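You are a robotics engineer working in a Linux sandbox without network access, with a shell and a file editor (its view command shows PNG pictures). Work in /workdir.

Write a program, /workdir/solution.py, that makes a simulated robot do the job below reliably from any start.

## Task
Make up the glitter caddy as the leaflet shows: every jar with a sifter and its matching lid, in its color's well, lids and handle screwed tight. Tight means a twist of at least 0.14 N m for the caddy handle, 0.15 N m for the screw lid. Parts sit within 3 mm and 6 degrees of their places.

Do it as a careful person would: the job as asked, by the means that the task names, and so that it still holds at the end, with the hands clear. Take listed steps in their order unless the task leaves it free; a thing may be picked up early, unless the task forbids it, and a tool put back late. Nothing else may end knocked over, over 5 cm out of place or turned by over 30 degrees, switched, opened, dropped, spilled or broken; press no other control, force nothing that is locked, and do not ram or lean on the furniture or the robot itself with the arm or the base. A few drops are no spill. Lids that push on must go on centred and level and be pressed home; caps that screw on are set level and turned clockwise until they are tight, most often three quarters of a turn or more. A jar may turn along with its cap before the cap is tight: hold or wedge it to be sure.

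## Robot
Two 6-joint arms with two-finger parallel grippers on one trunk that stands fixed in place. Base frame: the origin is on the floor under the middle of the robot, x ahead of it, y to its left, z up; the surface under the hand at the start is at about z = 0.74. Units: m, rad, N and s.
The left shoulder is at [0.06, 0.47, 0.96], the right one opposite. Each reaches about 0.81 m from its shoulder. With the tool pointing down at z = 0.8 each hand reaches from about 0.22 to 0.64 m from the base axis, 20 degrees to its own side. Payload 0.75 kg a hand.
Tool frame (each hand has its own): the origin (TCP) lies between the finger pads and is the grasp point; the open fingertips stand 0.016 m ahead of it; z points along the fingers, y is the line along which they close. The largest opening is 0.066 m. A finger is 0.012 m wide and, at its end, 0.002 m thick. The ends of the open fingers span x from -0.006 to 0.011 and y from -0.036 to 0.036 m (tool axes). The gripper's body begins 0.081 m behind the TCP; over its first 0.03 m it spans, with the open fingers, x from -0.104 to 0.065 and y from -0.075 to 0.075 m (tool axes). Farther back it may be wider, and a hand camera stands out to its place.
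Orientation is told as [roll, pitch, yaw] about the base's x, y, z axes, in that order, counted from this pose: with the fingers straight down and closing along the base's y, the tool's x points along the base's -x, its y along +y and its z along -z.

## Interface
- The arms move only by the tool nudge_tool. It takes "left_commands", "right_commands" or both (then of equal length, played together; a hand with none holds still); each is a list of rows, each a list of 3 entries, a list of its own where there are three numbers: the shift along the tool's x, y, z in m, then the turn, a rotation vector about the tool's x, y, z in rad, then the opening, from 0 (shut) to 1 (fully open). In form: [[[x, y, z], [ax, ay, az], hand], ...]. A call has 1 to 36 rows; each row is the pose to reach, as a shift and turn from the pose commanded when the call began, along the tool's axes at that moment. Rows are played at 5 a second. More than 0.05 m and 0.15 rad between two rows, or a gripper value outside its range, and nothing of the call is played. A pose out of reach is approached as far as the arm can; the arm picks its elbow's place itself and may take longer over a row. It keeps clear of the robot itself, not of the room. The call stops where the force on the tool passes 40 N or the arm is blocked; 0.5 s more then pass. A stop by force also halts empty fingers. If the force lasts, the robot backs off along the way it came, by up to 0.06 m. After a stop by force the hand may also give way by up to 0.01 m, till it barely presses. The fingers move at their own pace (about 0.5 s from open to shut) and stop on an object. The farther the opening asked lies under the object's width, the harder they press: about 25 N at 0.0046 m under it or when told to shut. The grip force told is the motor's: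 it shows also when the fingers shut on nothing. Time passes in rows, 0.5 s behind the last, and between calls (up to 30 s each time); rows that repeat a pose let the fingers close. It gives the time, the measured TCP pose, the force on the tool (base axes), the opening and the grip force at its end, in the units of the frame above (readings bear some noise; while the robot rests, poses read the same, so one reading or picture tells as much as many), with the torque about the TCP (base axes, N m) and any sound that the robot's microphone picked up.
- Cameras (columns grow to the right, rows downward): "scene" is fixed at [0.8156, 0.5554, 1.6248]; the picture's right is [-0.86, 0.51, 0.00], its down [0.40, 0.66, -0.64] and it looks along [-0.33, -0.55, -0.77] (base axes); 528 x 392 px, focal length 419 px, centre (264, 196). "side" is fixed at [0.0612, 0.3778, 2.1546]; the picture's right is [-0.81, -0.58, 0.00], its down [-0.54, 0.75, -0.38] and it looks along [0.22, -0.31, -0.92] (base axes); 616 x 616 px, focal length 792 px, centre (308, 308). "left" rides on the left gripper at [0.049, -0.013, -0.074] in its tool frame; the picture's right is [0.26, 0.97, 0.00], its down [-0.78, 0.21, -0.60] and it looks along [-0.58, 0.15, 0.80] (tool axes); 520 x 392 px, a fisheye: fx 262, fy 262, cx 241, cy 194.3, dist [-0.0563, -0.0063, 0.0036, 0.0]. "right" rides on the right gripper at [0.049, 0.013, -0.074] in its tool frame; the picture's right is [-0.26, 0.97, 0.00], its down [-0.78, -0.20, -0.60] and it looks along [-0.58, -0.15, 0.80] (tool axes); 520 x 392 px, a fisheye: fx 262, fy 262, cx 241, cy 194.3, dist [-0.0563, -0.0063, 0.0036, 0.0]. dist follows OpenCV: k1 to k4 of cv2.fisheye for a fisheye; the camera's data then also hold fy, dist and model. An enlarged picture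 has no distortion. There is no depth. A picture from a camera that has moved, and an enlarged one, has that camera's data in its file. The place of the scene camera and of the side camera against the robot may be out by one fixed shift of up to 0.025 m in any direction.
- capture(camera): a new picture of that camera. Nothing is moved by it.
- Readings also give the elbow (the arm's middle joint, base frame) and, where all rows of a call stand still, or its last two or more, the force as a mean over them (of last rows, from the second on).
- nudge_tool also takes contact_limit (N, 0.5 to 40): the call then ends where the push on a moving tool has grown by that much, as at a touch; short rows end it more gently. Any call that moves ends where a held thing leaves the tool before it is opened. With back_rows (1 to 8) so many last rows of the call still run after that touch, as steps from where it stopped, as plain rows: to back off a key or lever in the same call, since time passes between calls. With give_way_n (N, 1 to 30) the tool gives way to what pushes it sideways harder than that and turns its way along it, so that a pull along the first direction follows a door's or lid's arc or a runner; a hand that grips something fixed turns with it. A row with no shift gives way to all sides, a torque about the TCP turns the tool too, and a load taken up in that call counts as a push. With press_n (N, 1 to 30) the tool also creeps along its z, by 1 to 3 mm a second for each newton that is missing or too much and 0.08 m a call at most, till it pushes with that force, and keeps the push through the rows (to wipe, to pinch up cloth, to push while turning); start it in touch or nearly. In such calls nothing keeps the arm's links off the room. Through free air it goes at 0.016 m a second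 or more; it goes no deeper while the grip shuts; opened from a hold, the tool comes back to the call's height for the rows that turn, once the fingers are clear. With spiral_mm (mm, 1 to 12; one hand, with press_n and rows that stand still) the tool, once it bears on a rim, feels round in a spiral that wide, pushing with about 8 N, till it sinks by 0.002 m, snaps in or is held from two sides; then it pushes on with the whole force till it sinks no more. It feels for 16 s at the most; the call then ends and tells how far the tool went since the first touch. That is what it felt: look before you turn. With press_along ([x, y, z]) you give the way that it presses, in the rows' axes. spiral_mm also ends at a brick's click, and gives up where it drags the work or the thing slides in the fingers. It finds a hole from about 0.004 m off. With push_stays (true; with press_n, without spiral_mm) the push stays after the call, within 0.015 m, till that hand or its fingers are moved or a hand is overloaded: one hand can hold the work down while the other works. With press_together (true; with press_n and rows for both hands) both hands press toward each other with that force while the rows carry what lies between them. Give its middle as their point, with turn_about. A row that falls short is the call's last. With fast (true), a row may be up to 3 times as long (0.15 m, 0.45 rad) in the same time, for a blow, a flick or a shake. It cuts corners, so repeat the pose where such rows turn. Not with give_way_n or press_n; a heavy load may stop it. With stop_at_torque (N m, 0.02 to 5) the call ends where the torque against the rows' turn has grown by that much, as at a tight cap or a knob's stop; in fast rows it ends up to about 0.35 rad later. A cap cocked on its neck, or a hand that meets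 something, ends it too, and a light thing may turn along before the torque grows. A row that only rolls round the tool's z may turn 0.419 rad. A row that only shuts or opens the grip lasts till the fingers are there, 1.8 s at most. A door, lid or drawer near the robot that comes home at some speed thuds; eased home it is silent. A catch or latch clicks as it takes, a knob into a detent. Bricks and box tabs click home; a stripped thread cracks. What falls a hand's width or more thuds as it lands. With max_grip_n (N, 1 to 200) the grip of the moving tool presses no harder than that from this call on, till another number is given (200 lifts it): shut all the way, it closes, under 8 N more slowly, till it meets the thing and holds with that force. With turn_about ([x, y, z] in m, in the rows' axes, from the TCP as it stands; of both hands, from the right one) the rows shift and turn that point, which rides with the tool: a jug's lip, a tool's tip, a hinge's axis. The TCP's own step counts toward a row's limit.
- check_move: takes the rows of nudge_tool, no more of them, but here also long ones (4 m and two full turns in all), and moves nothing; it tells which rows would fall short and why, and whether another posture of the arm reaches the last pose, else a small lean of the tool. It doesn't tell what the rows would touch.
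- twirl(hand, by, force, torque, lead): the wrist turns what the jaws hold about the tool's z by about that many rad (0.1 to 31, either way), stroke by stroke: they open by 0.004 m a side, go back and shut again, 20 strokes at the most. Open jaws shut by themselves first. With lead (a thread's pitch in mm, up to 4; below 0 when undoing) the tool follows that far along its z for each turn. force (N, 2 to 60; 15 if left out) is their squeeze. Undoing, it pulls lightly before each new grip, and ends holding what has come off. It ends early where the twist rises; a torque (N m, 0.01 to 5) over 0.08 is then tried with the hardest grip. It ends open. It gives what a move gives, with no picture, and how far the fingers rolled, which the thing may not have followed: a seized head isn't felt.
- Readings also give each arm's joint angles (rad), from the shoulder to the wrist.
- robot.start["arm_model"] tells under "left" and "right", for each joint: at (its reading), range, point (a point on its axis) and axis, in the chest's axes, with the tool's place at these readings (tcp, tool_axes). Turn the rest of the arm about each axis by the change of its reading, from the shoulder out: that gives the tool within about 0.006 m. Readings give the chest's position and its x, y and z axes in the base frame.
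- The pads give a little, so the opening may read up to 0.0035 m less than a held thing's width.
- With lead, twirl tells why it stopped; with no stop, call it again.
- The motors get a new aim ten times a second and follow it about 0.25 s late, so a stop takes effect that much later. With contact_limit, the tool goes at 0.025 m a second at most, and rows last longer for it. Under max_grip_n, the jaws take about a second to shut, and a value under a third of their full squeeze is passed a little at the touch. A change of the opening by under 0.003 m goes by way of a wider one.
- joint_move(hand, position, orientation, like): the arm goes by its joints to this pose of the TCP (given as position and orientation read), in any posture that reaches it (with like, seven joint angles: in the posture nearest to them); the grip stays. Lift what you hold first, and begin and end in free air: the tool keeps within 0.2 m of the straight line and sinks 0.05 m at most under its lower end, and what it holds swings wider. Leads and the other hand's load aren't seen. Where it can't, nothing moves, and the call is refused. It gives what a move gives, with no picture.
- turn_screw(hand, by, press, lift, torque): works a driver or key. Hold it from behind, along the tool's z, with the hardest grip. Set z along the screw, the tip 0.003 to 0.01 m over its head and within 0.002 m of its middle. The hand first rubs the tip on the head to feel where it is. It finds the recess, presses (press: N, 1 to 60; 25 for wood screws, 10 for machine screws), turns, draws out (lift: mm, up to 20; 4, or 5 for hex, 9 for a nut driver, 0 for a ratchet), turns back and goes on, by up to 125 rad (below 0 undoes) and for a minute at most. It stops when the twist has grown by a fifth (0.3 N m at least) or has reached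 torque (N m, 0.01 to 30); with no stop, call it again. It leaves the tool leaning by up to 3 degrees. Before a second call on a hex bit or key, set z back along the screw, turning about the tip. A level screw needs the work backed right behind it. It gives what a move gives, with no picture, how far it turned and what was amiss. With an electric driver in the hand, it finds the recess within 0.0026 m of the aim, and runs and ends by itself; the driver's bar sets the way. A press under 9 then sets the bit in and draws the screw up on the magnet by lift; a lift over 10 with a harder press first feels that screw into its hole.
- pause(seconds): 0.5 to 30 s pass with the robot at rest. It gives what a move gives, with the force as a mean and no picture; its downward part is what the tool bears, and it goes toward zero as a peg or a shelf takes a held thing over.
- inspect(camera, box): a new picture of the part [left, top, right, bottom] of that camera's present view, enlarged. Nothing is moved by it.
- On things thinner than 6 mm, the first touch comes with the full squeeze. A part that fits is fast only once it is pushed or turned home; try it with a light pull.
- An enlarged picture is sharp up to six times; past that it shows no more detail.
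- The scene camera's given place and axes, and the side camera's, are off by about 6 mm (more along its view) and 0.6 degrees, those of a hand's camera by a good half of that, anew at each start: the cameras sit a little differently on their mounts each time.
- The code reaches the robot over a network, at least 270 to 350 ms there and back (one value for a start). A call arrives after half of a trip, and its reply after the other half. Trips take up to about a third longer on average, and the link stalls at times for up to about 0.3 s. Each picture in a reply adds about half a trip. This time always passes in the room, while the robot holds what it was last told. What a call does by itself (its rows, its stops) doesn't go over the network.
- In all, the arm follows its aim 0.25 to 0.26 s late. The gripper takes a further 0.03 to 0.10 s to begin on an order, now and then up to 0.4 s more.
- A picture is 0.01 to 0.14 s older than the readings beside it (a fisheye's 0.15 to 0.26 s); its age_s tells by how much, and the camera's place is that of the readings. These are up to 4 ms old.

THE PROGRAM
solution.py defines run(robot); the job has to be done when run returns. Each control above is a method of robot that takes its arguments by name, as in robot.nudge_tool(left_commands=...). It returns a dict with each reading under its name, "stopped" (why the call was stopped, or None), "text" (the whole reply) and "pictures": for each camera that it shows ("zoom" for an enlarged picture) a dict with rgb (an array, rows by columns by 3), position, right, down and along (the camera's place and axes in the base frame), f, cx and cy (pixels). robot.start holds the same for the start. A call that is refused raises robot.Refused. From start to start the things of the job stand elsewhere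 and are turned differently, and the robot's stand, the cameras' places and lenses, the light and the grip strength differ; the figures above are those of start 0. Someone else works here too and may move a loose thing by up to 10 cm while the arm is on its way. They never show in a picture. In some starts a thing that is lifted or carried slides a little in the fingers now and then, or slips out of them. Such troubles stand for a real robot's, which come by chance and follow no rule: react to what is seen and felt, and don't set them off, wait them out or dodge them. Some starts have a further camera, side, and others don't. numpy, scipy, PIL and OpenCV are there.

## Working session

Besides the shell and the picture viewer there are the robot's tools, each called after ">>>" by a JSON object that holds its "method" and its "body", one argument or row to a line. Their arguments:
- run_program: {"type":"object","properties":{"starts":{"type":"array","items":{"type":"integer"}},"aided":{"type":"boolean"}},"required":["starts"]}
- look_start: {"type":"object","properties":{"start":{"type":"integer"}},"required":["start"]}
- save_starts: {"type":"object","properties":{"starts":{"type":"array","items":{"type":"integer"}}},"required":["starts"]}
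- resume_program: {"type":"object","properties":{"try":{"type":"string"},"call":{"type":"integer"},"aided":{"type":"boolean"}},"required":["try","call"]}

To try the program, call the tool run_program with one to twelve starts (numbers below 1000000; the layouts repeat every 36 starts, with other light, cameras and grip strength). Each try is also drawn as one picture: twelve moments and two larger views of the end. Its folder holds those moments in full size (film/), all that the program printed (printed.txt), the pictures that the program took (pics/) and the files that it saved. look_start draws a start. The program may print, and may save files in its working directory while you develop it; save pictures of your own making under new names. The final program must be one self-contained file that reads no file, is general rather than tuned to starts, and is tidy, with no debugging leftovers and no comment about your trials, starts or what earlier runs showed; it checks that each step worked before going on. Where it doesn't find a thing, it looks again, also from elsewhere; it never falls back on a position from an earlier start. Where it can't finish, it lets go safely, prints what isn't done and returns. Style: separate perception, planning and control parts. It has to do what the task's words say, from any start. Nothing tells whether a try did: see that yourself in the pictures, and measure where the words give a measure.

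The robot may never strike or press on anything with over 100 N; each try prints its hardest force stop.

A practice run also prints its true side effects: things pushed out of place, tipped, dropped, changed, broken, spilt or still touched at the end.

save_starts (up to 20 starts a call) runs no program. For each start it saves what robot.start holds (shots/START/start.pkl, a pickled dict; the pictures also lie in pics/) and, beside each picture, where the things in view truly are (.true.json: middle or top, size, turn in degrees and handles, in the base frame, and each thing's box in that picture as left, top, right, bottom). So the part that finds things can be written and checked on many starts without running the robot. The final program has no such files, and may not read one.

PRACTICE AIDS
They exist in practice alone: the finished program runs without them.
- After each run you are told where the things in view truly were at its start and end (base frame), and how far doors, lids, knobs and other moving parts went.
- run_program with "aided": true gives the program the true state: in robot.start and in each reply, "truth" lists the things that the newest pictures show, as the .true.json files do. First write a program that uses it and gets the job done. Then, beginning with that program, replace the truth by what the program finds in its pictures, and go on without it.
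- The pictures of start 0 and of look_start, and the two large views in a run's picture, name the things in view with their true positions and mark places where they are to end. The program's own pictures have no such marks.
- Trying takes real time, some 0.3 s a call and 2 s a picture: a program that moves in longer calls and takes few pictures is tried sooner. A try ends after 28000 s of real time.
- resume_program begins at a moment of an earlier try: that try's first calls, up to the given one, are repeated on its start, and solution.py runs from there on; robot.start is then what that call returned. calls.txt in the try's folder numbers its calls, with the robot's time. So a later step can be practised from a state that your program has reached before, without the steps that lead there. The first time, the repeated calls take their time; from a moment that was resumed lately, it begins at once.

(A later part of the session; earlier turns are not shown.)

```bash
cd /workdir && cat src/30_view.py src/32_fit.py src/38_locate.py
```

```text
# ======================================================================
# Perception: pictures
# ======================================================================

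MAT_CHROMA = np.array([-0.08, -0.05], np.float32)

PAINT_RULES = {
    "pink": lambda a, b: a - np.abs(b),
    "gold": lambda a, b: b - 2.4 * np.abs(a) - 0.04,
    "green": lambda a, b: -a - 2.0 * np.maximum(-b, 0) - 0.5 * np.maximum(b, 0) - 0.05,
    "blue": lambda a, b: -0.55 * a - 0.83 * b - np.abs(0.83 * a - 0.55 * b) - 0.08,
    "purple": lambda a, b: 0.6 * a - 0.8 * b - np.abs(0.8 * a + 0.6 * b),
    "brown": lambda a, b: 2.0 * np.minimum(a - 0.5 * b, b - 0.4 * a),
    "white": lambda a, b: 0.3 - 3.0 * np.maximum(np.hypot(a - 0.025, (b - 2 * a) / 2), 0.03),
}


def chroma(levels):
    """Red against green and yellow against blue; shadows hardly change them."""
    red, green, blue = np.moveaxis(levels, -1, 0)
    return red - green, (red + green) / 2 - blue


def paint_strength(name, levels):
    return np.clip(PAINT_RULES[name](*chroma(levels)), 0, 0.45)


class View:
    """A picture together with its lens and the pose of its camera."""

    def __init__(self, picture):
        self.rgb = np.asarray(picture["rgb"], np.uint8)
        self.height, self.width = self.rgb.shape[:2]
        self.f = float(picture["f"])
        self.centre = np.array([picture["cx"], picture["cy"]]) - 0.5
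        fisheye = picture.get("model") == "fisheye"
        self.bend = np.r_[np.asarray(picture["dist"], float)[::-1], 1.0] if fisheye else None
        axes = np.column_stack([picture[k] for k in ("right", "down", "along")])
        self.pose = Pose(Rotation.from_matrix(axes).as_matrix(), picture["position"])
        self.cast = np.zeros(2)
        self.fingers = ()  # their skins

    def recast(self, cast):
        """A copy with this colour cast, without what has been worked out from the picture so far."""
        view = copy.copy(self)
        for name in ("levels", "ground", "blind"):
            vars(view).pop(name, None)
        view.cast = cast
        return view

    def project(self, points):
        local = (np.asarray(points, float) - self.pose.p) @ self.pose.R
        across, depth = local[..., :2], local[..., 2:]
        if self.bend is None:
            return self.centre + self.f * across / np.maximum(depth, 1e-4)
        radius = np.maximum(np.linalg.norm(across, axis=-1, keepdims=True), 1e-9)
        angle = np.arctan2(radius, depth)
        return self.centre + self.f * angle * np.polyval(self.bend, angle**2) * across / radius

    def scale(self, point):
        """Pixels to a metre at this point."""
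        sight = point - self.pose.p
        return self.f / (norm(sight) if self.bend is not None else max(sight @ self.pose.z, 0.01))

    def shows(self, pixels, margin=0.0):
        limit = np.array([self.width - 1, self.height - 1]) - margin
        return np.all((pixels >= margin) & (pixels <= limit), axis=-1)

    def shows_clearly(self, pixels):
        return self.shows(pixels, 3) & (self.sample(self.blind, pixels) == 0)

    @staticmethod
    def sample(image, pixels):
        grid = np.clip(pixels, -1e4, 1e4).astype(np.float32)
        values = cv2.remap(image, grid.reshape(-1, *grid.shape[-2:]), None, cv2.INTER_LINEAR,
                           borderMode=cv2.BORDER_REPLICATE)
        return values.reshape(grid.shape[:-1] + image.shape[2:])

    @cached_property
    def levels(self):
        """Logarithms of the colours, without the camera's cast."""
        smooth = cv2.GaussianBlur(np.float32(self.rgb), (0, 0), 0.7 if self.bend is not None else 1.0)
        return np.log(smooth + 8) - np.float32([self.cast[0] / 2, -self.cast[0] / 2, -self.cast[1]])

    @cached_property
    def ground(self):
        """Where the picture shows the mat, and where bare wood."""
        a, b = (cv2.blur(channel, (3, 3)) for channel in chroma(self.levels))
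        return (np.uint8((np.abs(a + 0.08) < 0.05) & (np.abs(b - 2 * a - 0.11) < 0.07)),
                np.uint8((np.abs(a - 0.2) < 0.11) & (np.abs(b - 2 * a - 0.05) < 0.09)))

    @cached_property
    def blind(self):
        """Where the black fingers or the rim of the lens hide the room."""
        colours = cv2.blur(self.rgb, (3, 3))
        dark = (colours.max(axis=2) < 48) & (np.ptp(colours, axis=2) < 14)
        dark = cv2.morphologyEx(dark.astype(np.uint8), cv2.MORPH_OPEN, np.ones((5, 5), np.uint8))
        for skin in self.fingers:
            ahead = skin[unit(skin - self.pose.p) @ self.pose.z > 0.1]
            cv2.fillConvexPoly(dark, cv2.convexHull(np.int32(self.project(ahead))), 1)
        return cv2.dilate(dark, np.ones((5, 5), np.uint8))


# ======================================================================
# Perception: fitting the outline of a known shape to pictures
# ======================================================================

SPACING = 0.0015  # between the points of an edge
BLEED = 0.0003  # light and shade make a silhouette look this much larger or smaller


@dataclass
class Edge:
    """A run of points on a model's edge, each with the way out across it; paint is what ends there, if anything."""
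    points: np.ndarray
    across: np.ndarray
    paint: str = None

    def clear_of(self, eye, shape, pose):
        """The part of this edge that a shape at this pose doesn't hide."""
        local = pose.inverse()
        keep = ~hidden_and_backed(shape, local @ eye, local @ self.points, 0.0005)[0]
        return Edge(self.points[keep], self.across[keep], self.paint)


def hidden_and_backed(shape, eye, points, margin):
    """Whether the shape lies before each point, and whether it lies behind it."""
    heights = np.r_[shape.paint[:, 1], np.arange(shape.paint[0, 1], shape.paint[-1, 1], 0.004)]
    sight = points - eye
    shares = (heights - eye[2]) / np.where(np.abs(sight[:, 2:]) < 1e-6, 1e-6, sight[:, 2:])
    radii = np.hypot(eye[0] + shares * sight[:, :1], eye[1] + shares * sight[:, 1:2])
    through = radii < np.interp(heights, *shape.paint.T[::-1]) + margin
    return np.any(through & (shares < 1), axis=1), np.any(through & (shares >= 1), axis=1)


def ways_across(points, tangents, outward, eye):
    """Square to an edge and to the line of sight; the shorter, the more the edge is foreshortened."""
    across = np.cross(tangents, unit(points - eye))
    return across * np.where(np.sum(across * outward, axis=1, keepdims=True) < 0, -1, 1)


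def ring_edges(eye):
    """The outer edges of the caddy's five painted rings."""
    radial = circle(64)
    rings = {colour: well_centre(colour) + RING_RADIUS * radial + RING_HEIGHT * UP for colour in COLOURS}
    return [Edge(ring, unit(ways_across(ring, np.cross(UP, radial), radial, eye)), colour) for colour, ring in rings.items()]


def shape_edges(shape, paint, eye):
    """The silhouette, creases and marks of a shape as seen from a point in its own frame."""
    faces = np.r_[[[0.0, -1.0]], unit(np.diff(shape.paint, axis=0))[:, ::-1] * [1, -1], [[0.0, 1.0]]]
    runs = []  # rows of point, tangent, outward direction and whether the surface turns away there

    def ring(radius, height):
        radial = circle(max(32, int(2 * math.pi * radius / SPACING)))
        return radial, radius * radial + height * UP, radial[:, [1, 0, 2]] * [-1, 1, 0]

    for k, (radius, height) in enumerate(shape.paint):
        radial, points, tangents = ring(radius, height)
        normals = faces[k:k + 2, :1, None] * radial + faces[k:k + 2, 1:, None] * UP
        facing = (np.sum(normals * (eye - points), axis=2) > 0).sum(axis=0)
        keep = (facing == 1) | ((facing == 2) & (faces[k] @ faces[k + 1] < 0.6))
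        runs.append(np.c_[points, tangents, normals.sum(axis=0), facing == 1][keep])
    for low, high, (out, up) in zip(shape.paint, shape.paint[1:], faces[1:]):
        cosine = (low[0] - up / out * (eye[2] - low[1])) / max(norm(eye[:2]), 1e-6)
        section = np.linspace(low, high, int(norm(high - low) / SPACING) + 2)[1:-1]
        for side in (-1, 1) if abs(cosine) < 1 else ():
            plane = np.array([heading(bearing(eye) + side * math.acos(cosine)), UP])
            runs.append(np.c_[section @ plane, np.tile(np.r_[unit(high - low) @ plane, [out, up] @ plane, 1], (len(section), 1))])
    for radius, height in shape.marks:
        radial, points, tangents = ring(radius, height)
        runs.append(np.c_[points, tangents, radial, np.zeros(len(points))])

    table = np.concatenate(runs)
    points, across = table[:, :3], ways_across(*np.hsplit(table[:, :9], 3), eye)
    hidden, backed = hidden_and_backed(shape, eye, points, -0.0002)
    seen, rim = ~hidden, (table[:, 9] > 0) & ~backed
    rank = np.where(rim, -1, np.repeat(np.arange(len(runs)), [len(run) for run in runs]))
    pairs = cKDTree(unit(points - eye) * norm(eye)).query_pairs(0.6 * SPACING, output_type="ndarray")
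    first, second = np.r_[pairs, pairs[:, ::-1]].T
    seen[second[seen[first] & (rank[first] < rank[second])]] = False  # edges that coincide count once
    seen &= np.diff(np.floor(np.cumsum(np.linalg.norm(across, axis=1))), prepend=0) > 0
    return [Edge(points[chosen], unit(across[chosen]), name) for chosen, name in ((seen & rim, paint), (seen & ~rim, None))]


def edges_in(views, edges_from, pose):
    return [(view, edge) for view in views for edge in edges_from(pose.inverse() @ view.pose.p) if len(edge.points) > 3]


def contrast(change):
    """The size of a change of levels, in which colour counts for more than brightness."""
    return np.sqrt(np.square(change @ np.float32(np.eye(3) - 0.7 / 3)) @ np.ones(3, np.float32))


def borne_out(drop):
    """What an edge is worth, by how much of its paint ends at it."""
    return 0.4 + 0.6 * np.clip(drop / 0.07, 0, 1)


def likeness(view, edge, turns, shifts, gap):
    """For many poses at once: how much more than by chance the picture changes across an edge."""
    sides = np.concatenate([edge.points - gap * edge.across, edge.points + gap * edge.across])
    pixels = view.project(sides @ turns.transpose(0, 2, 1) + shifts[:, None])
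    inner, outer = np.split(view.sample(view.levels, pixels), 2, axis=1)
    change = contrast(cv2.blur(inner - outer, (7, 1)))
    response = change / (change + 0.08)
    if edge.paint:
        response *= borne_out(cv2.blur(paint_strength(edge.paint, inner) - paint_strength(edge.paint, outer), (3, 1)))
    seen = view.shows_clearly(pixels[:, len(edge.points):])
    return np.sum((response - 0.3) * seen, axis=1) * (1.0 if edge.paint else 0.6)


def search(views, edges_from, start, steps, gap, count):
    """The likeliest few of the poses that the steps (shifts and turns in base axes) lead to, with their scores."""
    turns, shifts = Rotation.from_rotvec(steps[:, 3:]).as_matrix() @ start.R, start.p + steps[:, :3]
    scores, found = np.zeros(len(steps)), []
    for view, edge in edges_in(views, edges_from, start):
        for chunk in np.array_split(np.arange(len(steps)), 1 + len(steps) // 200) if edge.paint or gap < SPACING else ():
            scores[chunk] += likeness(view, edge, turns[chunk], shifts[chunk], gap)
    while len(found) < count and np.isfinite(scores.max()):
        best = scores.argmax()
        found.append((scores[best], Pose(turns[best], shifts[best])))
        scores[np.linalg.norm((steps - steps[best]) * [1, 1, 1, 0.02, 0.02, 0.02], axis=1) < 3.5 * gap] = -np.inf
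    return found


def lattice(*axes):
    """All sums of multiples of steps, from (step, least multiple, greatest multiple)."""
    multiples = itertools.product(*(range(least, greatest + 1) for _, least, greatest in axes))
    return np.array(list(multiples)) @ np.array([step for step, _, _ in axes])


def around(across, height=0.0, stride=0.002, yaw=0.0):
    """Steps that cover shifts, and turns about the vertical, of up to these sizes."""
    strides = stride * np.array([1, 1, 1, 1, 1, 20])
    counts = np.rint(np.array([across, across, height, 0, 0, yaw]) / strides).astype(int)
    return lattice(*((step, -count, count) for step, count in zip(np.diag(strides), counts)))


class Evidence:
    """For each point of an edge: how much a picture looks like it at each distance across it."""

    STEPS, SPARE = 20, 12

    def __init__(self, view, edge, pose, reach):
        points, across = pose @ edge.points, edge.across @ pose.R.T
        pixels, stride = view.project(points), reach / self.STEPS
        offsets = np.arange(-self.STEPS - self.SPARE, self.STEPS + self.SPARE + 1)[:, None]
        levels = view.sample(view.levels, pixels[:, None] + offsets * (view.project(points + stride * across) - pixels)[:, None])

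        blur = max(0.8, 1 / (stride * view.scale(pose.p)))
        change = 2.5 * blur * contrast(np.gradient(cv2.GaussianBlur(levels, (0, 0), sigmaX=blur, sigmaY=1.5), axis=1))
        response = change / (ndimage.maximum_filter1d(change, 1 + 2 * int(3 * blur), axis=1) + 0.04)
        if edge.paint:
            width = int(np.clip(0.002 / stride, 2, self.SPARE))
            drop = ndimage.correlate1d(paint_strength(edge.paint, levels), np.r_[np.ones(width), 0, -np.ones(width)] / width, axis=1)
            response *= borne_out(drop)
        else:
            response = np.maximum(response - response.mean(axis=1, keepdims=True), 0)
        self.response = response[:, self.SPARE:-self.SPARE]
        self.levers = np.c_[across, np.cross(points - pose.p, across), np.full(len(points), bool(edge.paint))]
        self.painted = np.full(len(points), bool(edge.paint))
        self.seen = view.shows(pixels, 3) & view.shows_clearly(view.project(points + 0.002 * across))


@dataclass
class Fit:
    pose: Pose
    support: float  # how well its visible edges lie on those of the pictures, 0 to about 1
    visible: float  # how many whole silhouettes the pictures show of it
    length: float = 0.0  # of these silhouettes

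    @property
    def worth(self):
        return (self.support - 0.2) * math.sqrt(self.length)


def fit_edges(views, edges_from, start, spread, reaches):
    """Moves a pose till its model's edges lie on those of the pictures.

    The rows of spread are the shifts and turns (base axes) by which the pose may be off."""
    spread = block_diag(spread, BLEED)
    pose, moved = start, np.zeros(len(spread))
    offsets = np.linspace(-1, 1, 2 * Evidence.STEPS + 1, dtype=np.float32)
    for reach in reaches:
        found = [Evidence(view, edge, pose, reach) for view, edge in edges_in(views, edges_from, pose)]
        if sum(np.sum(item.seen & item.painted) for item in found) < 15:
            return Fit(pose, 0.0, 0.0)
        levers, response, painted, seen = (np.concatenate([getattr(item, key) for item in found])
                                           for key in ("levers", "response", "painted", "seen"))
        visible = len(views) * seen[painted].mean()
        gains, response, painted = levers[seen] @ spread.T / reach, response[seen], painted[seen]
        step = np.zeros(len(spread))
        for width in (0.45, 0.45, 0.3, 0.3, 0.2, 0.2, 0.15, 0.15):
            misses = offsets - np.float32(gains @ step)[:, None]
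            near = response * np.exp(-0.5 * np.minimum((misses / np.float32(width)) ** 2, 50))
            pulls = near * response**2
            weighted = gains.T * near.max(axis=1) ** 2 * 30 / (painted.sum() * width**2)
            step = step + np.linalg.solve(weighted @ gains + np.eye(len(step)),
                                          weighted @ (np.sum(pulls * misses, axis=1) / (pulls.sum(axis=1) + 1e-6)) - moved - step)
        moved = moved + step
        pose = Pose(rotation(moved @ spread[:, 3:6]) @ start.R, start.p + moved @ spread[:, :3])
    return Fit(pose, float(np.sum(near.max(axis=1) - 0.17 * ~painted) / painted.sum()), visible, SPACING * painted.sum())


def freedom(across, height, tilt=0.0, yaw=0.0):
    sizes = np.array([across, across, height, tilt, tilt, yaw])
    return np.diag(sizes)[sizes > 0]


# ======================================================================
# Perception: where a part is
# ======================================================================

SEEN = {JAR: 0.38, SIFTER: 0.52, LID: 0.63, HANDLE: 0.42}  # the least support of a loose part
PLAIN = {JAR: 0.6, SIFTER: 0.7, LID: 0.74, HANDLE: 0.55}  # with this much, nothing else is tried
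HELD = 0.28  # the least support of a part in the fingers' shade


def views_of(views, spot):
    """The sharpest few of the views that show a spot."""
    ring = spot + 0.012 * circle(6)
    showing = [view for view in views if view.shows_clearly(view.project(ring)).mean() > 0.6]
    return sorted(showing, key=lambda view: norm(view.pose.p - spot) / view.f)[:4]


def fit_loose(part, views, world, spot):
    """The pose of a loose part near a spot: upright, tilted on the mat's edge, or any other way up."""
    shape, best = part.shape, Fit(Pose(p=spot), 0.0, 0.0)
    rise, covers = 0.028 * world.over_caddy(spot), world.covers(spot, part)

    def refined(pose, tilt):
        fit = fit_edges(views, unhidden(part.edges, pose, covers), pose, freedom(0.005, 0.002, tilt, tilt), (0.007, 0.005, 0.003))
        fit.support -= world.doubt(part, fit.pose)
        return fit

    for tilts, count in (((0.0,), 1), ((0.25, 0.55), 4), ((0.9, 1.55, 2.7, math.pi), 6)) if views else ():
        axes = [leaning(tilt, way) for tilt in tilts for way in circle(1 + round(22 * math.sin(tilt)))]
        starts = [world.rest(part, axis, spot - shape.bulk * axis).raised(1.2 * rise) for axis in axes]
        rough = [search(views, part.edges, start, around(0.016, rise, 0.004), 0.002, 1)[0] for start in starts]
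        fits = [refined(pose, 0.15 * (count > 1)) for _, pose in sorted(rough, key=lambda entry: -entry[0])[:count]]
        best = max([best, *fits], key=lambda fit: fit.worth)
        if best.support > PLAIN[shape] and (count > 1 or not world.on_edge(part, best.pose)):
            break
    return best


def fit_near(views, edges_from, start, spread, steps):
    """The best fit at a pose or, where the pictures say so, at one of the steps away from it."""
    def merit(fit):
        step = np.r_[fit.pose.p - start.p, np.cross(start.z, fit.pose.z)]
        surprise = np.sum(np.linalg.lstsq(np.transpose(spread), step, rcond=None)[0] ** 2)
        return (fit.support - 0.2) * fit.length / max(fits[0].length, 0.05) - 0.008 * min(surprise, 10)

    starts = [start] + [pose for _, pose in search(views, edges_from, start, steps, 0.0006, 4)]
    fits = [fit_edges(views, edges_from, pose, spread, (0.0035, 0.002)) for pose in starts]
    return max(fits, key=merit)


def centred(hold, shape):
    """A part's pose in the tool's frame once the closing fingers have squared it up."""
    axis = unit(hold.z * [1, 0, 1])
    return Pose.along(axis, hold @ (UP * shape.grip) * [1, 0, 1] - shape.grip * axis)


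def fit_held(part, view, tool, hold):
    """Where a part sits between the fingers; it may have slid, sunk, or swung about the pads."""
    start, closing = tool @ hold, tool.R[:, 1]
    shifts = np.c_[tool.R.T, np.zeros((3, 3))] * [[0.0017], [0.0008], [0.0015]]
    turns = np.array([0.06 * closing, (0.05 if part.shape is HANDLE else 0.015) * np.cross(closing, start.z)])
    spread = np.r_[shifts, np.c_[np.cross(turns, start.p - tool @ PAD), turns]]
    sinking = 0.002 * unit(closing * closing[2] - UP)
    slips = lattice((np.r_[np.cross(sinking, closing), 0, 0, 0], -5, 5), (spread[3], -7, 7),
                    (np.r_[sinking, 0, 0, 0], -4, int(min(0.034, 0.75 * part.shape.length) / 0.002)))
    return fit_near([view], part.edges, start, spread, slips)


def unhidden(edges_from, pose, covers):
    """A model's edges without what the covering parts hide of it at about this pose."""
    def edges(eye):
        left = edges_from(eye)
        for cover in covers:
            left = [edge.clear_of(eye, cover.shape, pose.inverse() @ cover.pose) for edge in left]
        return left
    return edges


class World:
    """What is known of the table, the caddy and the parts."""

    def __init__(self):
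        self.jars = [Part(JAR, colour, colour) for colour in COLOURS]
        self.sifters = [Part(SIFTER, "white", colour) for colour in COLOURS]
        self.lids = [Part(LID, colour, colour) for colour in COLOURS]
        self.handle = Part(HANDLE, "brown")
        self.parts = [*self.lids, *self.jars, *self.sifters, self.handle]
        self.caddy = self.mat = None
        self.clutter = np.zeros(Grid.SHAPE)

    @property
    def loose(self):
        return [part for part in self.parts if part.pose and not part.placed]

    def others(self, *without):
        return [part for part in self.parts if part.pose and part not in without]

    def under(self, part):
        """The parts that this one goes on, the lowest first."""
        shapes = {SIFTER: (JAR,), LID: (JAR, SIFTER)}.get(part.shape, ())
        return [other for other in self.parts if other.well == part.well and other.shape in shapes]

    def seat(self, part):
        """Where a part belongs."""
        if self.under(part):
            base = self.under(part)[0].pose.p
        else:
            base = self.caddy @ well_centre(part.well) if part.well else self.caddy.p
        return Pose(p=base + UP * part.shape.seat)

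    def sits(self, part, slack=0.0):
        """Whether a part is in its place, or at most the slack above it, as far as a picture can tell."""
        miss = self.seat(part).inverse() @ part.pose
        return norm(miss.p[:2]) < 0.004 and miss.p[2] < slack + (0.006 if part.shape is JAR else 0.0028) and miss.z[2] > 0.994

    def is_perched(self, part):
        """Whether a part lies on the rim of its seat."""
        miss = self.seat(part).inverse() @ part.pose
        return norm(miss.p) < 0.013 and miss.z[2] > 0.8

    def is_awkward(self, part):
        """Whether it takes more than one picture to tell how a part lies."""
        return part.pose.z[2] < 0.995 or self.on_edge(part, part.pose) or self.over_caddy(part.pose.p)

    def move_caddy(self, pose):
        for part in self.parts:
            if part.placed:
                part.pose = pose @ self.caddy.inverse() @ part.pose
        self.caddy = pose

    def clouds(self, *without):
        middles = [np.zeros(3), *map(well_centre, COLOURS)]
        caddy = [PETAL.skin(0.002) + middle - UP * CADDY_HEIGHT / 2 for middle in middles]
        caddy += [STUD.skin(0.002) + UP * STUD.length / 2] * (STUD not in without)
        return [self.caddy @ cloud for cloud in caddy] + [part.cloud for part in self.others(*without)]

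    def heights(self, *without):
        """The top of the ground, the caddy or a part over each cell."""
        heights, points = self.mat.ground.copy(), np.concatenate(self.clouds(*without))
        np.maximum.at(heights, Grid.index(points), points[:, 2])
        return heights

    def covers(self, point, *without):
        """The parts near enough to hide something at this point."""
        return [part for part in self.others(*without) if norm(level(part.pose.p - point)) < 0.16]

    def edges(self, part):
        """The edges of a part that its neighbours and, for a jar, its well leave in sight."""
        covers = self.covers(part.pose.p, part, *self.under(part))
        if part.shape is JAR and norm(part.pose.p - self.seat(part).p) < 0.02:
            covers.append(Part(PETAL, None, pose=Pose(p=self.caddy @ well_centre(part.well) - UP * CADDY_HEIGHT / 2)))
        return unhidden(part.edges, part.pose, covers)

    def rest(self, part, axis, point):
        """The pose of a part that stands on the ground with this axis, its middle over the point."""
        shape = part.shape
        low = point + shape.radius * unit(level(axis)) * axis[2] - axis * shape.length / 2 * abs(axis[2])
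        return Pose.along(axis, [*point[:2], Grid.at(self.mat.ground, low) + shape.depth(axis)])

    def on_edge(self, part, pose):
        return -part.shape.radius - 0.01 < Grid.at(self.mat.margin, pose.p) < 0.008

    def doubt(self, part, pose):
        """How much speaks against a part resting at this pose, in terms of support."""
        skin = pose @ part.shape.skin(0.005)
        gap = np.min(skin[:, 2] - Grid.at(self.mat.ground, skin))
        afloat = max(-gap, 0.0 if self.over_caddy(pose.p) else gap)
        overhanging = 0.004 - part.shape.body[0, 0] < Grid.at(self.mat.margin, pose.p) < -0.003
        unsteady = overhanging if pose.z[2] > 0.9999 else not self.on_edge(part, pose)
        return 20 * max(0.0, afloat - 0.005) + 0.04 * unsteady + 0.06 * (pose.z[2] < -0.5)

    def over_caddy(self, point):
        return norm(level(point - self.caddy.p)) < CADDY_RADIUS

    def find_parts(self, views):
        """Forgets the loose parts that the views show to be gone, and looks for all that are missing."""
        for part in self.loose:
            fit = fit_edges(views_of(views, part.spot), self.edges(part), part.pose, freedom(0.002, 0.001), (0.005, 0.003))
            if fit.visible > 0.8 and fit.support < 0.7 * SEEN[part.shape]:
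                part.lose()
        missing = [part for part in self.parts if not part.pose]
        spots = find_spots(views, sorted({part.paint for part in missing}), self.caddy.p) if missing else {}

        @cache
        def fit_at(shape, paint, spot):
            return fit_loose(Part(shape, paint), views_of(views, np.array(spot)), self, np.array(spot))

        for part in missing:
            fits = []
            for spot in self._likely(part, spots[part.paint]):
                fit = fit_at(part.shape, part.paint, tuple(spot))
                if fit.support > SEEN[part.shape] and fit.visible > 0.9 and self._vacant(part, fit.pose.p):
                    fits.append(fit)
                    if fit.support > PLAIN[part.shape] and not self.over_caddy(spot):
                        break
            if fits:
                part.pose = max(fits, key=lambda fit: fit.worth).pose

    def _likely(self, part, spots):
        """The spots worth a closer look; on the caddy only for a part that has gone missing."""
        spots = [spot for spot in spots if self._vacant(part, spot)]
        likely = [spot for spot in spots if not self.over_caddy(spot)][:5 if part.shape is SIFTER else 3]
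        if part.last_spot is not None:
            likely += [part.last_spot, *[spot for spot in spots if self.over_caddy(spot)][:3]]
            likely += [self.caddy @ well_centre(part.well) + UP * 0.02] if part.well else []
        return likely

    def _vacant(self, part, point):
        """Whether a part can be at this point: on the open table or the caddy, and not where another is known to be."""
        in_the_open = (Grid.at(self.mat.openness, point) > (0.1 if part.shape is HANDLE else 0.3)
                       and Grid.at(self.mat.margin, point) > -TABLE_BORDER)
        return ((in_the_open or self.over_caddy(point))
                and all(norm(level(point - other.spot)) > 0.028 for other in self.loose)
                and all(norm(point - other.pose.p) > 0.014 for other in self.others() if other.placed))
```

```bash
cd /workdir && cat src/70_arm.py src/75_scout.py
```

```text
# ======================================================================
# Control: the arms
# ======================================================================

class Setback(Exception):
    """A step didn't work out; it can be tried again after a new look."""


class Arm:
    """Moves one hand through true poses, allowing for its joints' offsets, sag and friction."""

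    ROWS_PER_CALL = 36

    def __init__(self, robot, side):
        self.robot, self.side = robot, side
        self.chain = Chain(robot.start["arm_model"][side], np.round(robot.start["chest position"], 3))
        self.eye = HandEye(self.chain)
        self.opening = 1.0
        self.command = None  # the motors' aim
        self.adrift = True  # the aim is lost after a stop or a move by feel
        self.load = self.hold = None  # the part in the hand and its pose in the tool's frame
        self._read(robot.start)
        self.lens = self.eye.view(robot.start["pictures"][side], self.motors, self.gap)

    @property
    def joints(self):
        return self.motors + self.eye.offsets

    @property
    def pose(self):
        return self.chain.forward(self.joints)

    def _read(self, reply):
        turn = Rotation.from_euler("xyz", reply[f"{self.side}_orientation"]).as_matrix()
        self._stand_at(self.chain.inverse(Pose(turn @ TOOL_DOWN, reply[f"{self.side}_position"])))
        self.gap = reply[f"{self.side}_finger_gap"]
        self.squeeze = reply[f"{self.side}_finger_force"]

    def _stand_at(self, motors):
        self.motors = motors
        if self.load:
            self.load.pose = self.pose @ self.hold

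    def _call(self, name, **arguments):
        try:
            return getattr(self.robot, name)(**arguments)
        except self.robot.Refused as reason:
            self.adrift = True
            raise Setback(f"the robot refused a call: {reason}") from reason

    def _nudge(self, steps, **feel):
        """Plays rows of six numbers and returns why they were stopped, if they were."""
        rows = [[step[:3].tolist(), step[3:].tolist(), self.opening] for step in steps]
        reply = self._call("nudge_tool", **{f"{self.side}_commands": rows}, **feel)
        self._read(self._call("pause", seconds=1.0) if reply["stopped"] and not feel else reply)
        stopped = reply["stopped"] or ("a pose was out of reach" if "out of reach" in reply["text"] else "")
        self.adrift |= bool(feel or stopped)
        if self.load and not self.holds(self.load.shape):
            part, self.load = self.load, None
            if not part.placed:
                part.lose()
            raise Setback(f"the {part} slipped out of the fingers")
        return stopped

    def _lag_limits(self, motors):
        """How far each joint trails its command while its angle rises, and while it falls."""
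        load = norm((self.chain.links(motors)[2][3] - self.chain.shoulder)[:2]) / 0.52
        return (np.radians([-0.1, 1.3 * load - 0.85, 0.0, -0.12, -0.15, -0.15]),
                np.radians([0.1, 1.9 * load**2, 0.4, 0.12, 0.25, 0.1]))

    def _commands(self, path):
        """Motor commands that take up each joint's slack along a path of true joint angles."""
        motors, (least, most) = self.motors, self._lag_limits(self.motors)
        lag = np.clip(motors - self.command, least - 0.012, most + 0.012)  # any more is a push on something
        for joints in path:
            change = np.clip(joints - self.eye.offsets, *self.chain.ends.T) - motors
            motors = motors + change
            slack = np.where(change > 0, *self._lag_limits(motors)) - lag
            rate = np.where(slack * change < 0, 5.0, 0.1) * np.abs(change)
            lag = lag + np.clip(slack, -rate, rate)
            yield motors - lag

    def relax(self):
        """Aims the motors so that the hand stays where it is without pushing."""
        self.command = self.motors - np.mean(self._lag_limits(self.motors), axis=0)
        aim, sign = self.chain.forward(self.command), self.chain.handedness
        with suppress(Setback):  # refused close to the robot's body; the next move tries again
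            reply = self._call("joint_move", hand=self.side, position=aim.p.tolist(),
                               orientation=Rotation.from_matrix(aim.R @ TOOL_DOWN).as_euler("xyz").tolist(),
                               like=np.insert(self.command * [sign, 1, 1, sign, 1, sign], 2, 0.0).tolist())
            self._read(reply)
            self.adrift = bool(reply["stopped"])

    def follow(self, path, stride=0.04):
        """Goes through true joint angles and eases into the last."""
        if self.adrift:
            self.relax()
        stops = [self.command]
        for command in self._commands(path):
            stops += joint_steps(stops[-1], command, 0.04)
        poses = [self.chain.forward(stop) for stop in stops]
        steps = np.array([a.step_to(b) for a, b in zip(poses, poses[1:])])
        lengths = np.maximum(np.linalg.norm(steps[:, :3], axis=1) / stride, np.linalg.norm(steps[:, 3:], axis=1) / 0.135)
        marks = np.r_[0, np.cumsum(lengths + 1e-6)]
        to_go = np.r_[np.arange(0.9, marks[-1], 1.0)[::-1], [d for d in (0.35, 0.1) if d < marks[-1]], 0]
        rows = list(np.column_stack([np.interp(marks[-1] - to_go, marks, joint) for joint in np.transpose(stops)]))
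        while rows:
            aim = self.chain.forward(self.command)
            steps = [aim.step_to(self.chain.forward(row)) for row in rows[:self.ROWS_PER_CALL]]
            steps = list(itertools.takewhile(lambda step: norm(step[3:]) < 2.0, steps))
            self.command, rows = rows[len(steps) - 1], rows[len(steps):]
            if stopped := self._nudge(steps):
                raise Setback(stopped)

    def move(self, pose, stride=0.02):
        self.follow(self.chain.line(self.pose, self.chain.nearest(pose)), stride)

    def swing(self, joints):
        self.follow(joint_steps(self.joints, joints, 0.1))

    def line_up(self, pose, way, tolerance, point=PAD):
        """Creeps along a way up to a pose, till a point of the tool is on that line."""
        self.move(pose.shifted(-0.008 * way))
        for distance in (0.006, 0.004, 0.003, 0.002, 0.001, 0.0):
            if norm(np.cross(self.pose @ point - pose @ point, way)) < tolerance:
                return
            self.move(pose.shifted(-distance * way), 0.01)

    def grip(self, gap):
        self.opening = min(1.0, gap / FULL_GAP)
        self._nudge([np.zeros(6)] * 2)

    def holds(self, shape):
        return 1.3 * shape.radius < self.gap < 2 * shape.radius + 0.002

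    def let_go(self):
        if self.adrift:
            self.relax()
        part, self.load = self.load, None
        self.grip(open_gap(part.shape, ROOM_TO_LEAVE) if part else self.gap + 2 * ROOM_TO_GRASP)

    def roll_to(self, roll):
        """Rolls the open hand on the spot."""
        if self.adrift:
            self.relax()
        angles = joint_steps(0.0, roll - self.joints[5], 0.4)
        self.command = self.command + np.eye(6)[5] * angles[-1]
        self._nudge([np.eye(6)[5] * angle for angle in angles])

    def twist(self, step, press, torque):
        """Presses on the load and turns it clockwise as far as one call goes; True if the torque was met."""
        start = self.load.pose
        angles = np.r_[np.zeros(4), np.arange(step, self.chain.limits[5, 1] - 0.1 - self.motors[5], step)]
        pivot = level(self.hold.p)
        steps = [np.r_[pivot - rotation(UP * angle) @ pivot, UP * angle] for angle in angles[:self.ROWS_PER_CALL]]
        stopped = self._nudge(steps, press_n=press, stop_at_torque=torque)
        if self.load.pose.p[2] > start.p[2] + 0.005:  # the robot has backed off, with all that hangs on the thread
            self.move(brought_to(self.pose, self.hold, start), 0.005)
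        return "torque" in stopped

    def zoom(self, points, radius):
        """An enlarged picture of what lies within the radius of some points."""
        lens, points = self.lens, np.atleast_2d(points)
        lens.pose = self.pose @ self.eye.mount
        pixels, radii = lens.project(points), np.array([[radius * lens.scale(point)] for point in points])
        low, high = np.min(pixels - radii, axis=0), np.max(pixels + radii, axis=0)
        half = min(np.max(high - low), lens.height) / 2
        middle = np.clip((low + high) / 2, half, np.array([lens.width, lens.height]) - half)
        reply = self._call("inspect", camera=self.side, box=[int(v) for v in np.r_[middle - half, middle + half]])
        view = self.eye.view(reply["pictures"]["zoom"], self.motors, self.gap)
        self._stand_at(view.motors)
        return view


class Hands:
    """Both arms; only one at a time works over the table."""

    def __init__(self, robot, world):
        self.world = world
        self.arms = {side: Arm(robot, side) for side in SIDES}
        self.working = self.arms[SCREWING_SIDE]

    def take(self, side):
        for arm in self.arms.values():
            if arm.side != side:
                self.park(arm)
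        self.working = self.arms[side]
        return self.working

    def take_nearest(self, point):
        return self.take(min(SIDES, key=lambda side: norm(point - self.arms[side].chain.shoulder)))

    def park(self, arm):
        rest = resting_pose(arm.chain)
        if norm(arm.pose.p - rest.p) > 0.03:
            self.travel(arm, rest)

    def travel(self, arm, goal):
        goal = arm.chain.nearest(goal)
        if self.world.mat is None:
            arm.swing(arm.chain.inverse(goal))
            return
        points = np.r_[gripper_points(FULL_GAP), arm.hold @ arm.load.shape.skin(0.012) if arm.load else [PAD]]
        arm.follow(route(arm.chain, arm.joints, goal, points, Obstacles.for_travel(self.world, arm.load)))


# ======================================================================
# Control: looking
# ======================================================================

class Scout:
    """Takes the hands' cameras where they are needed and keeps the world up to date."""

    SWEEPS = {"right": [(0.36, -0.1), (0.36, -0.32), (0.36, -0.54), (0.63, -0.54), (0.63, -0.32), (0.63, -0.1)],
              "left": [(0.36, 0.38), (0.63, 0.38), (0.63, 0.12), (0.36, 0.12)]}

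    def __init__(self, hands, world):
        self.hands, self.world = hands, world

    def look(self, arm, point, distance, radius, slant=0.2, swing=0.0):
        arm.opening = 1.0
        self.hands.travel(arm, viewpoint(arm.chain, arm.eye.mount, point, distance, slant, swing))
        return arm.zoom(point, radius)

    def sweep(self, side, swing=0.0):
        """Pictures of all of the table on one side."""
        arm = self.hands.take(side)
        return [self.look(arm, np.array([x, y + 0.1 * swing, MAT_TOP]), 0.42, 0.23, swing=swing) for x, y in self.SWEEPS[side]]

    def get_bearings(self):
        """Finds out where the hands and their cameras truly are, and what lies where."""
        for swing in (0.0, 0.5, -0.5):
            views, sightings = [], []
            for side in SIDES:
                swept = self.sweep(side, swing)
                self.hands.working.eye.balance(swept)
                views += swept
                sightings += self._tour(self.hands.working, [view for view, _ in sightings[-1:]] or swept)
            if len(sightings) >= 10:
                self.world.caddy, misses = calibrate([arm.eye for arm in self.hands.arms.values()], sightings)
                if max(misses) < 0.002:
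                    break
        if self.world.caddy is None:
            raise Setback("the caddy wasn't found")
        views = [view.eye.corrected(view) for view in views]
        self.world.mat = Mat(views)
        for arm in self.hands.arms.values():
            arm.chain.wall = self.world.mat.corner[1] - TABLE_BORDER
        self._take_stock(views)

    def _tour(self, arm, views):
        """Sightings of the caddy, which is somewhere in the views, from telling postures."""
        caddy = max(map(find_caddy, views), key=lambda fit: fit.support * fit.visible)
        sightings = []
        for joints in calibration_postures(arm.eye, caddy.pose.p, 6) if caddy.support > 0.4 else ():
            arm.swing(joints)
            for radius in (0.135, 0.3):
                view = arm.zoom(caddy.pose.p, radius)
                fit = find_caddy(view)
                if fit.support > 0.55 and fit.visible > 0.7:
                    sightings.append((view, view.pose.inverse() @ fit.pose))
                    break
        return sightings

    def _take_stock(self, views):
        self.world.find_parts(views)
        self.world.clutter = find_clutter(views, self.world.mat, self.world.clouds())

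    def find(self, parts):
        """Looks all over the table, from new angles each time, till these parts are found."""
        for swing in (0.6, -0.6, 0.0):
            if all(part.pose for part in parts):
                return
            first = self.hands.working.side
            self._take_stock([view for side in sorted(SIDES, key=lambda side: side != first) for view in self.sweep(side, swing)])

    def look_round(self, arm, point, distance=0.3, radius=0.17):
        """Looks at the surroundings of a point from three sides."""
        self.world.find_parts([self.look(arm, point, distance, radius, slant, swing)
                               for slant, swing in ((0.55, 0.8), (0.05, 0.0), (0.55, -0.8))])

    def examine(self, part):
        """Finds out afresh how a part lies."""
        part.lose()
        self.look_round(self.hands.take_nearest(part.last_spot), part.last_spot, 0.24, 0.06 + 0.6 * part.shape.length)
        if not part.pose:
            raise Setback(f"the {part} isn't where it was")

    def spot(self, arm, part):
        """Makes sure from close by where a loose part is."""
        view = arm.zoom(part.ends, 0.04)
        fit = fit_near([view], self.world.edges(part), part.pose, freedom(0.003, 0.0015, 0.03, 0.03), around(0.008, 0.002))
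        self._update(part, fit, 0.9 if self.world.is_awkward(part) else 1.15)

    @staticmethod
    def _update(part, fit, strictness):
        if fit.support < strictness * SEEN[part.shape]:
            part.lose()
            raise Setback(f"the {part} isn't where it was")
        part.pose = fit.pose

    def check_hold(self, arm, view=None):
        """Updates where the load sits between the fingers; True if it is plainly about where it was."""
        part, before = arm.load, arm.load.ends
        fit = fit_held(part, view or arm.zoom(part.ends, 0.04), arm.pose, arm.hold)
        if fit.support > HELD:
            part.pose, arm.hold = fit.pose, arm.pose.inverse() @ fit.pose
        return fit.support > SEEN[part.shape] and max(map(norm, part.ends - before)) < 0.005

    def check_caddy(self, view):
        """Follows small shifts of the caddy."""
        world = self.world
        fit = fit_near([view], unhidden(ring_edges, world.caddy, world.covers(world.caddy.p)), world.caddy,
                       freedom(0.003, 0.0003, yaw=0.04), around(0.006, yaw=0.08))
        if fit.support < 0.45:
            raise Setback("the caddy isn't where it was")
        world.move_caddy(fit.pose)

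    def find_caddy_again(self, arm):
        world = self.world
        for distance, swing in ((0.28, 0.0), (0.42, 0.6), (0.42, -0.6)):
            view = self.look(arm, world.caddy.p, distance, 0.6 * distance, swing=swing)
            rough = find_caddy(view).pose
            starts = world.caddy, Pose(rotation(UP * bearing(rough.R[:, 0])), [*rough.p[:2], world.caddy.p[2]])
            edges = unhidden(ring_edges, world.caddy, [part for part in world.parts if part.placed])
            fit = max((fit_near([view], edges, start, freedom(0.008, 0.0003, yaw=0.1), around(0.012, yaw=0.12))
                       for start in starts), key=lambda fit: fit.support)
            if fit.support > 0.55:
                world.move_caddy(fit.pose)
                return
        raise Setback("the caddy wasn't found")

    def centre(self, view, part):
        """Updates where a part stands within the play of its seat."""
        fit = fit_near([view], self.world.edges(part), part.pose, freedom(0.001, 0.0003), around(0.003, stride=0.001))
        fit.pose = Pose(p=[*fit.pose.p[:2], part.pose.p[2]])
        if part.shape is not JAR:
            self._update(part, fit, 0.9)
        elif fit.support > HELD:
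            part.pose = fit.pose

    def measure(self, view, part):
        """Updates the pose of a part that has been let go at its seat; it may stand high or askew."""
        fit = fit_near([view], self.world.edges(part), Pose(p=part.pose.p), freedom(0.002, 0.003, 0.04), around(0.006, 0.008))
        self._update(part, fit, 0.9)
```

```bash
cd /workdir && cat src/80_work.py
```

```text
# ======================================================================
# Control: handling the parts
# ======================================================================

@dataclass(frozen=True)
class Fitting:
    """How a part goes into its place; heights are over its seat."""
    rims: tuple  # where it lands if it is off centre
    rest: float = 0.0  # where it comes to rest without being turned
    strokes: int = 0  # of the wrist, till its thread is home
    torque: float = 0.0


FITTINGS = {JAR: Fitting((0.017,)), SIFTER: Fitting((0.0056,)),
            LID: Fitting((0.021, 0.0095), 0.005, 2, 0.15), HANDLE: Fitting((0.012,), 0.004, 5, 0.14)}


class Handler:
    """Picks parts up, sets them down or in, and screws them tight."""

    START_ROLL = -2.6

    def __init__(self, hands, world, planner, scout):
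        self.hands, self.world, self.planner, self.scout = hands, world, planner, scout

    def transfer(self, part, keep_out=None):
        """Takes a part to its seat or, where one grasp can't do that, to a better spot."""
        self.scout.find([part])
        if not part.pose:
            raise Setback(f"the {part} wasn't found")
        if self.world.is_awkward(part):
            self.scout.examine(part)
        fitting = FITTINGS[part.shape]
        if keep_out is None and self.world.sits(part, fitting.rest):
            self._settle(part, done=not fitting.strokes)
        elif keep_out is None and part.shape is SIFTER and self.world.is_perched(part):
            self.square_up(part)
        elif plan := self.planner.transfer(part, keep_out):
            arm = self.pick(part, plan.grasp)
            if not plan.seats:
                self.put_down(arm, plan.goal)
            elif fitting.strokes:
                self.start_thread(arm)
            else:
                self.set_in(arm)
        else:
            raise Setback(f"the {part} is out of reach")

    def pick(self, part, grasp):
        """Looks at a part from close by, then grasps and lifts it."""
        arm = self.hands.take(grasp.side)
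        arm.opening = 1.0
        self.planner.failed.append(grasp.tool)
        self.hands.travel(arm, grasp.tool @ STAND_OFF @ Pose(p=[0.02 * (grasp.tool.z[2] < -0.95), 0, 0]))
        self.scout.spot(arm, part)
        self._close_on(arm, part.shape, brought_to(grasp.tool, grasp.hold, part.pose), grasp.gap)
        arm.load, arm.hold = part, centred(arm.pose.inverse() @ part.pose, part.shape)
        arm.move(arm.pose.raised(LIFT))
        self.planner.failed.clear()
        self.scout.check_hold(arm)
        return arm

    def _close_on(self, arm, shape, grasp, gap=None):
        if norm(arm.pose.p - grasp.p) > 0.03:
            arm.opening = (gap or open_gap(shape, ROOM_TO_GRASP)) / FULL_GAP
            arm.move(grasp.shifted(-0.037 * grasp.z))
        arm.line_up(grasp.shifted(-0.001 * grasp.z), grasp.z, 0.0012)
        arm.move(grasp, 0.01)
        arm.grip(0.0)
        if not arm.holds(shape):
            raise Setback(f"the fingers missed the {shape.name}")

    def _bring_over(self, arm, goal, height):
        """Carries the load up to the goal, and looks at it again if it has slid on the way.

        Returns a picture of both and the tool's pose at the goal."""
        part = arm.load
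        foot, obstacles = goal.p - UP * part.shape.depth(goal.z), Obstacles(self.world, part, *self.world.under(part))
        for closeness in (0.45, 0.15, 0.3):
            roll = self.START_ROLL if FITTINGS[part.shape].strokes else arm.joints[5]
            stance = self.planner.release(part, arm.side, arm.hold, goal, obstacles, roll)
            if stance is None or stance.cost > 2 * Planner.TOLERABLE:
                raise Setback(f"the {part} can't be set down as it is held")
            self.hands.travel(arm, peeping_pose(stance.tool, arm.eye.mount, foot, height, closeness))
            view = arm.zoom([foot, part.spot], 0.04)
            if self.scout.check_hold(arm, view):
                break
        return view, stance.tool

    def put_down(self, arm, goal):
        """Sets the load on the mat."""
        part = arm.load
        _, tool = self._bring_over(arm, goal, 0.04)
        tool = brought_to(tool, arm.hold, goal)
        arm.move(tool.raised(0.012))
        arm.move(tool.raised(max(-0.001, MAT_TOP - np.min((tool @ finger_skins(arm.gap))[..., 2]))), 0.006)
        self._leave(arm)
        self.scout.spot(arm, part)

    def _leave(self, arm):
        arm.let_go()
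        arm.move(arm.pose.raised(LIFT))

    def insert(self, arm):
        """Lowers the load into or onto its seat, with a new look each time that it lands on a rim."""
        world, part = self.world, arm.load
        fitting, under = FITTINGS[part.shape], world.under(part)
        top = max([other.cloud[:, 2].max() for other in world.parts if other.placed] + [world.caddy.p[2] + STUD.length])
        for shift in (np.zeros(3), np.zeros(3), *0.001 * circle(3)):
            seat = world.seat(part)
            view, tool = self._bring_over(arm, seat, top + 0.014 + part.shape.length / 2 - seat.p[2])
            if fitting.strokes and (norm(arm.hold.z[:2]) > 0.08 or norm((arm.hold @ (UP * part.shape.grip))[:2]) > 0.0045):
                raise Setback(f"the {part} sits askew in the fingers")
            self.scout.check_caddy(view)
            if under:
                self.scout.centre(view, under[-1])
                shift = shift + 0.6 * level(under[-1].pose.p - under[0].pose.p)
            if self._lower(arm, brought_to(tool, arm.hold, world.seat(part).shifted(shift))):
                return
        raise Setback(f"the {part} didn't go in")

    def _lower(self, arm, home):
        """Lowers the load past each rim in turn; False, and back above them, if it landed on one."""
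        fitting, foot = FITTINGS[arm.load.shape], arm.hold @ (-UP * arm.load.shape.length / 2)
        arm.move(home.raised(max(arm.pose.p[2] - home.p[2] - 0.004, fitting.rims[0] + 0.012)))
        arm.line_up(home.raised(fitting.rims[0] + 0.001), -UP, 0.0006, foot)
        aims = [(rim - 0.006, rim - 0.002) for rim in fitting.rims]
        for aim, limit in aims + [(fitting.rest, fitting.rest + 0.005)] * (fitting.rest < aims[-1][0] - 0.002):
            arm.move(home.raised(aim), 0.005)
            if arm.pose.p[2] - home.p[2] > limit:
                arm.move(home.raised(fitting.rims[0] + 0.01))
                return False
        return True

    def set_in(self, arm):
        """Puts a jar or a sifter in its place."""
        part = arm.load
        self.insert(arm)
        self._leave(arm)
        self._accept(arm, part)

    def square_up(self, part):
        """Pinches a perched sifter together with the jar's neck, from two sides, so that it drops in."""
        arm, seat = self.hands.take(SCREWING_SIDE), self.world.seat(part).raised(-0.005)
        for roll in (-0.8, 0.8):
            self._close_on(arm, part.shape, self._hover(arm, part, seat, roll), FULL_GAP)
            self._leave(arm)
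        part.pose = self.world.seat(part)
        self._accept(arm, part)

    def _hover(self, arm, part, pose, roll):
        """Brings the empty hand over a part on the caddy; returns the tool's pose for a grasp from straight above."""
        obstacles = Obstacles(self.world, part, *self.world.under(part))
        stance = self.planner.release(part, arm.side, holding(part.shape, 0.0), pose, obstacles, roll)
        if stance is None:
            raise Setback(f"the {part} is out of reach")
        self.hands.travel(arm, stance.tool.raised(0.045))
        return stance.tool

    def _accept(self, arm, part):
        view = arm.zoom(part.ends, 0.05)
        self.scout.check_caddy(view)
        self.scout.measure(view, part)
        if not self.world.sits(part):
            raise Setback(f"the {part} doesn't sit in its place")
        self._settle(part, done=True)

    def _settle(self, part, done):
        part.placed, part.done = True, done
        if done:
            part.pose = Pose(p=[*part.pose.p[:2], self.world.seat(part).p[2]])

    def start_thread(self, arm):
        self.insert(arm)
        arm.load.placed = True
        arm.twist(0.145, 4.0, 0.12)
        arm.let_go()

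    def tighten(self, part):
        """Runs a lid or the handle home, stroke by stroke, and twists it tight."""
        arm, fitting, snug = self.hands.take(SCREWING_SIDE), FITTINGS[part.shape], False
        for stroke in range(1, fitting.strokes + 5):
            height = self._take_anew(arm, part)
            if snug or stroke >= fitting.strokes + (0 if height < 0.0015 else 2):
                # Pressed into its well, a jar can't turn along; the press is what the grip will bear.
                press = min(16.0, 0.55 * arm.squeeze) if part.shape is LID else 4.0
                if arm.twist(0.05, press, fitting.torque + 0.035):
                    self._leave(arm)
                    self._accept(arm, part)
                    return
            else:
                snug = arm.twist(0.145, 4.0, 0.12)
            arm.let_go()
        raise Setback(f"the {part} didn't get tight")

    def _take_anew(self, arm, part):
        """Grips a part on its thread with the wrist wound back; returns how high it still stands."""
        hold = holding(part.shape, 0.0)
        if norm(arm.pose @ hold.p - part.pose.p) < 0.02:
            arm.roll_to(self.START_ROLL)
        else:
            self._hover(arm, part, Pose(p=part.pose.p), self.START_ROLL)
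        self.scout.measure(arm.zoom(part.ends, 0.036), part)
        height = part.pose.p[2] - self.world.seat(part).p[2]
        if height > FITTINGS[part.shape].rest + 0.003:
            part.placed = False
            arm.move(arm.pose.raised(LIFT))
            raise Setback(f"the {part} hasn't caught its thread")
        self._close_on(arm, part.shape, brought_to(arm.pose, hold, Pose(p=part.pose.p)))
        arm.load, arm.hold = part, hold
        return height

    def drag_caddy(self, station):
        """Slides the caddy over the mat by its stud."""
        world, arm = self.world, self.hands.take(SCREWING_SIDE)
        stud, obstacles = Pose(p=world.caddy.p + UP * STUD.length / 2), Obstacles(world, STUD, above=0.0)
        stances = [best_stance(arm.chain, stud, holding(STUD, slant), open_gap(STUD, ROOM_TO_GRASP), obstacles) for slant in SLANTS]
        stance = min(filter(None, stances), key=lambda stance: stance.cost, default=None)
        if stance is None:
            raise Setback("the caddy is out of reach")
        self.hands.travel(arm, stance.tool.shifted(-0.08 * stance.tool.z))
        self.scout.check_caddy(arm.zoom(world.caddy.p, CADDY_RADIUS))
        grasp = stance.tool.shifted(level(world.caddy.p - stud.p))
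        self._close_on(arm, STUD, grasp)
        for share in (0.9, 1.0):
            arm.move(grasp.shifted(share * level(station - world.caddy.p)), 0.012)
        world.move_caddy(world.caddy.shifted(level(arm.pose.p - grasp.p)))
        arm.relax()
        self._leave(arm)
        self.scout.find_caddy_again(arm)

    def clear(self, arm):
        """Empties a hand after a setback, without dropping anything, and lifts it away."""
        if arm.load and not arm.load.placed:
            arm.move(arm.pose.raised(0.02))
            self.scout.check_hold(arm)
            goal = self.planner.put_down(arm.load, arm.side, arm.hold)
            if goal is None:
                raise Setback(f"there is no place to put the {arm.load} down")
            self.put_down(arm, goal)
        elif arm.opening == 0.0:
            self._leave(arm)
```

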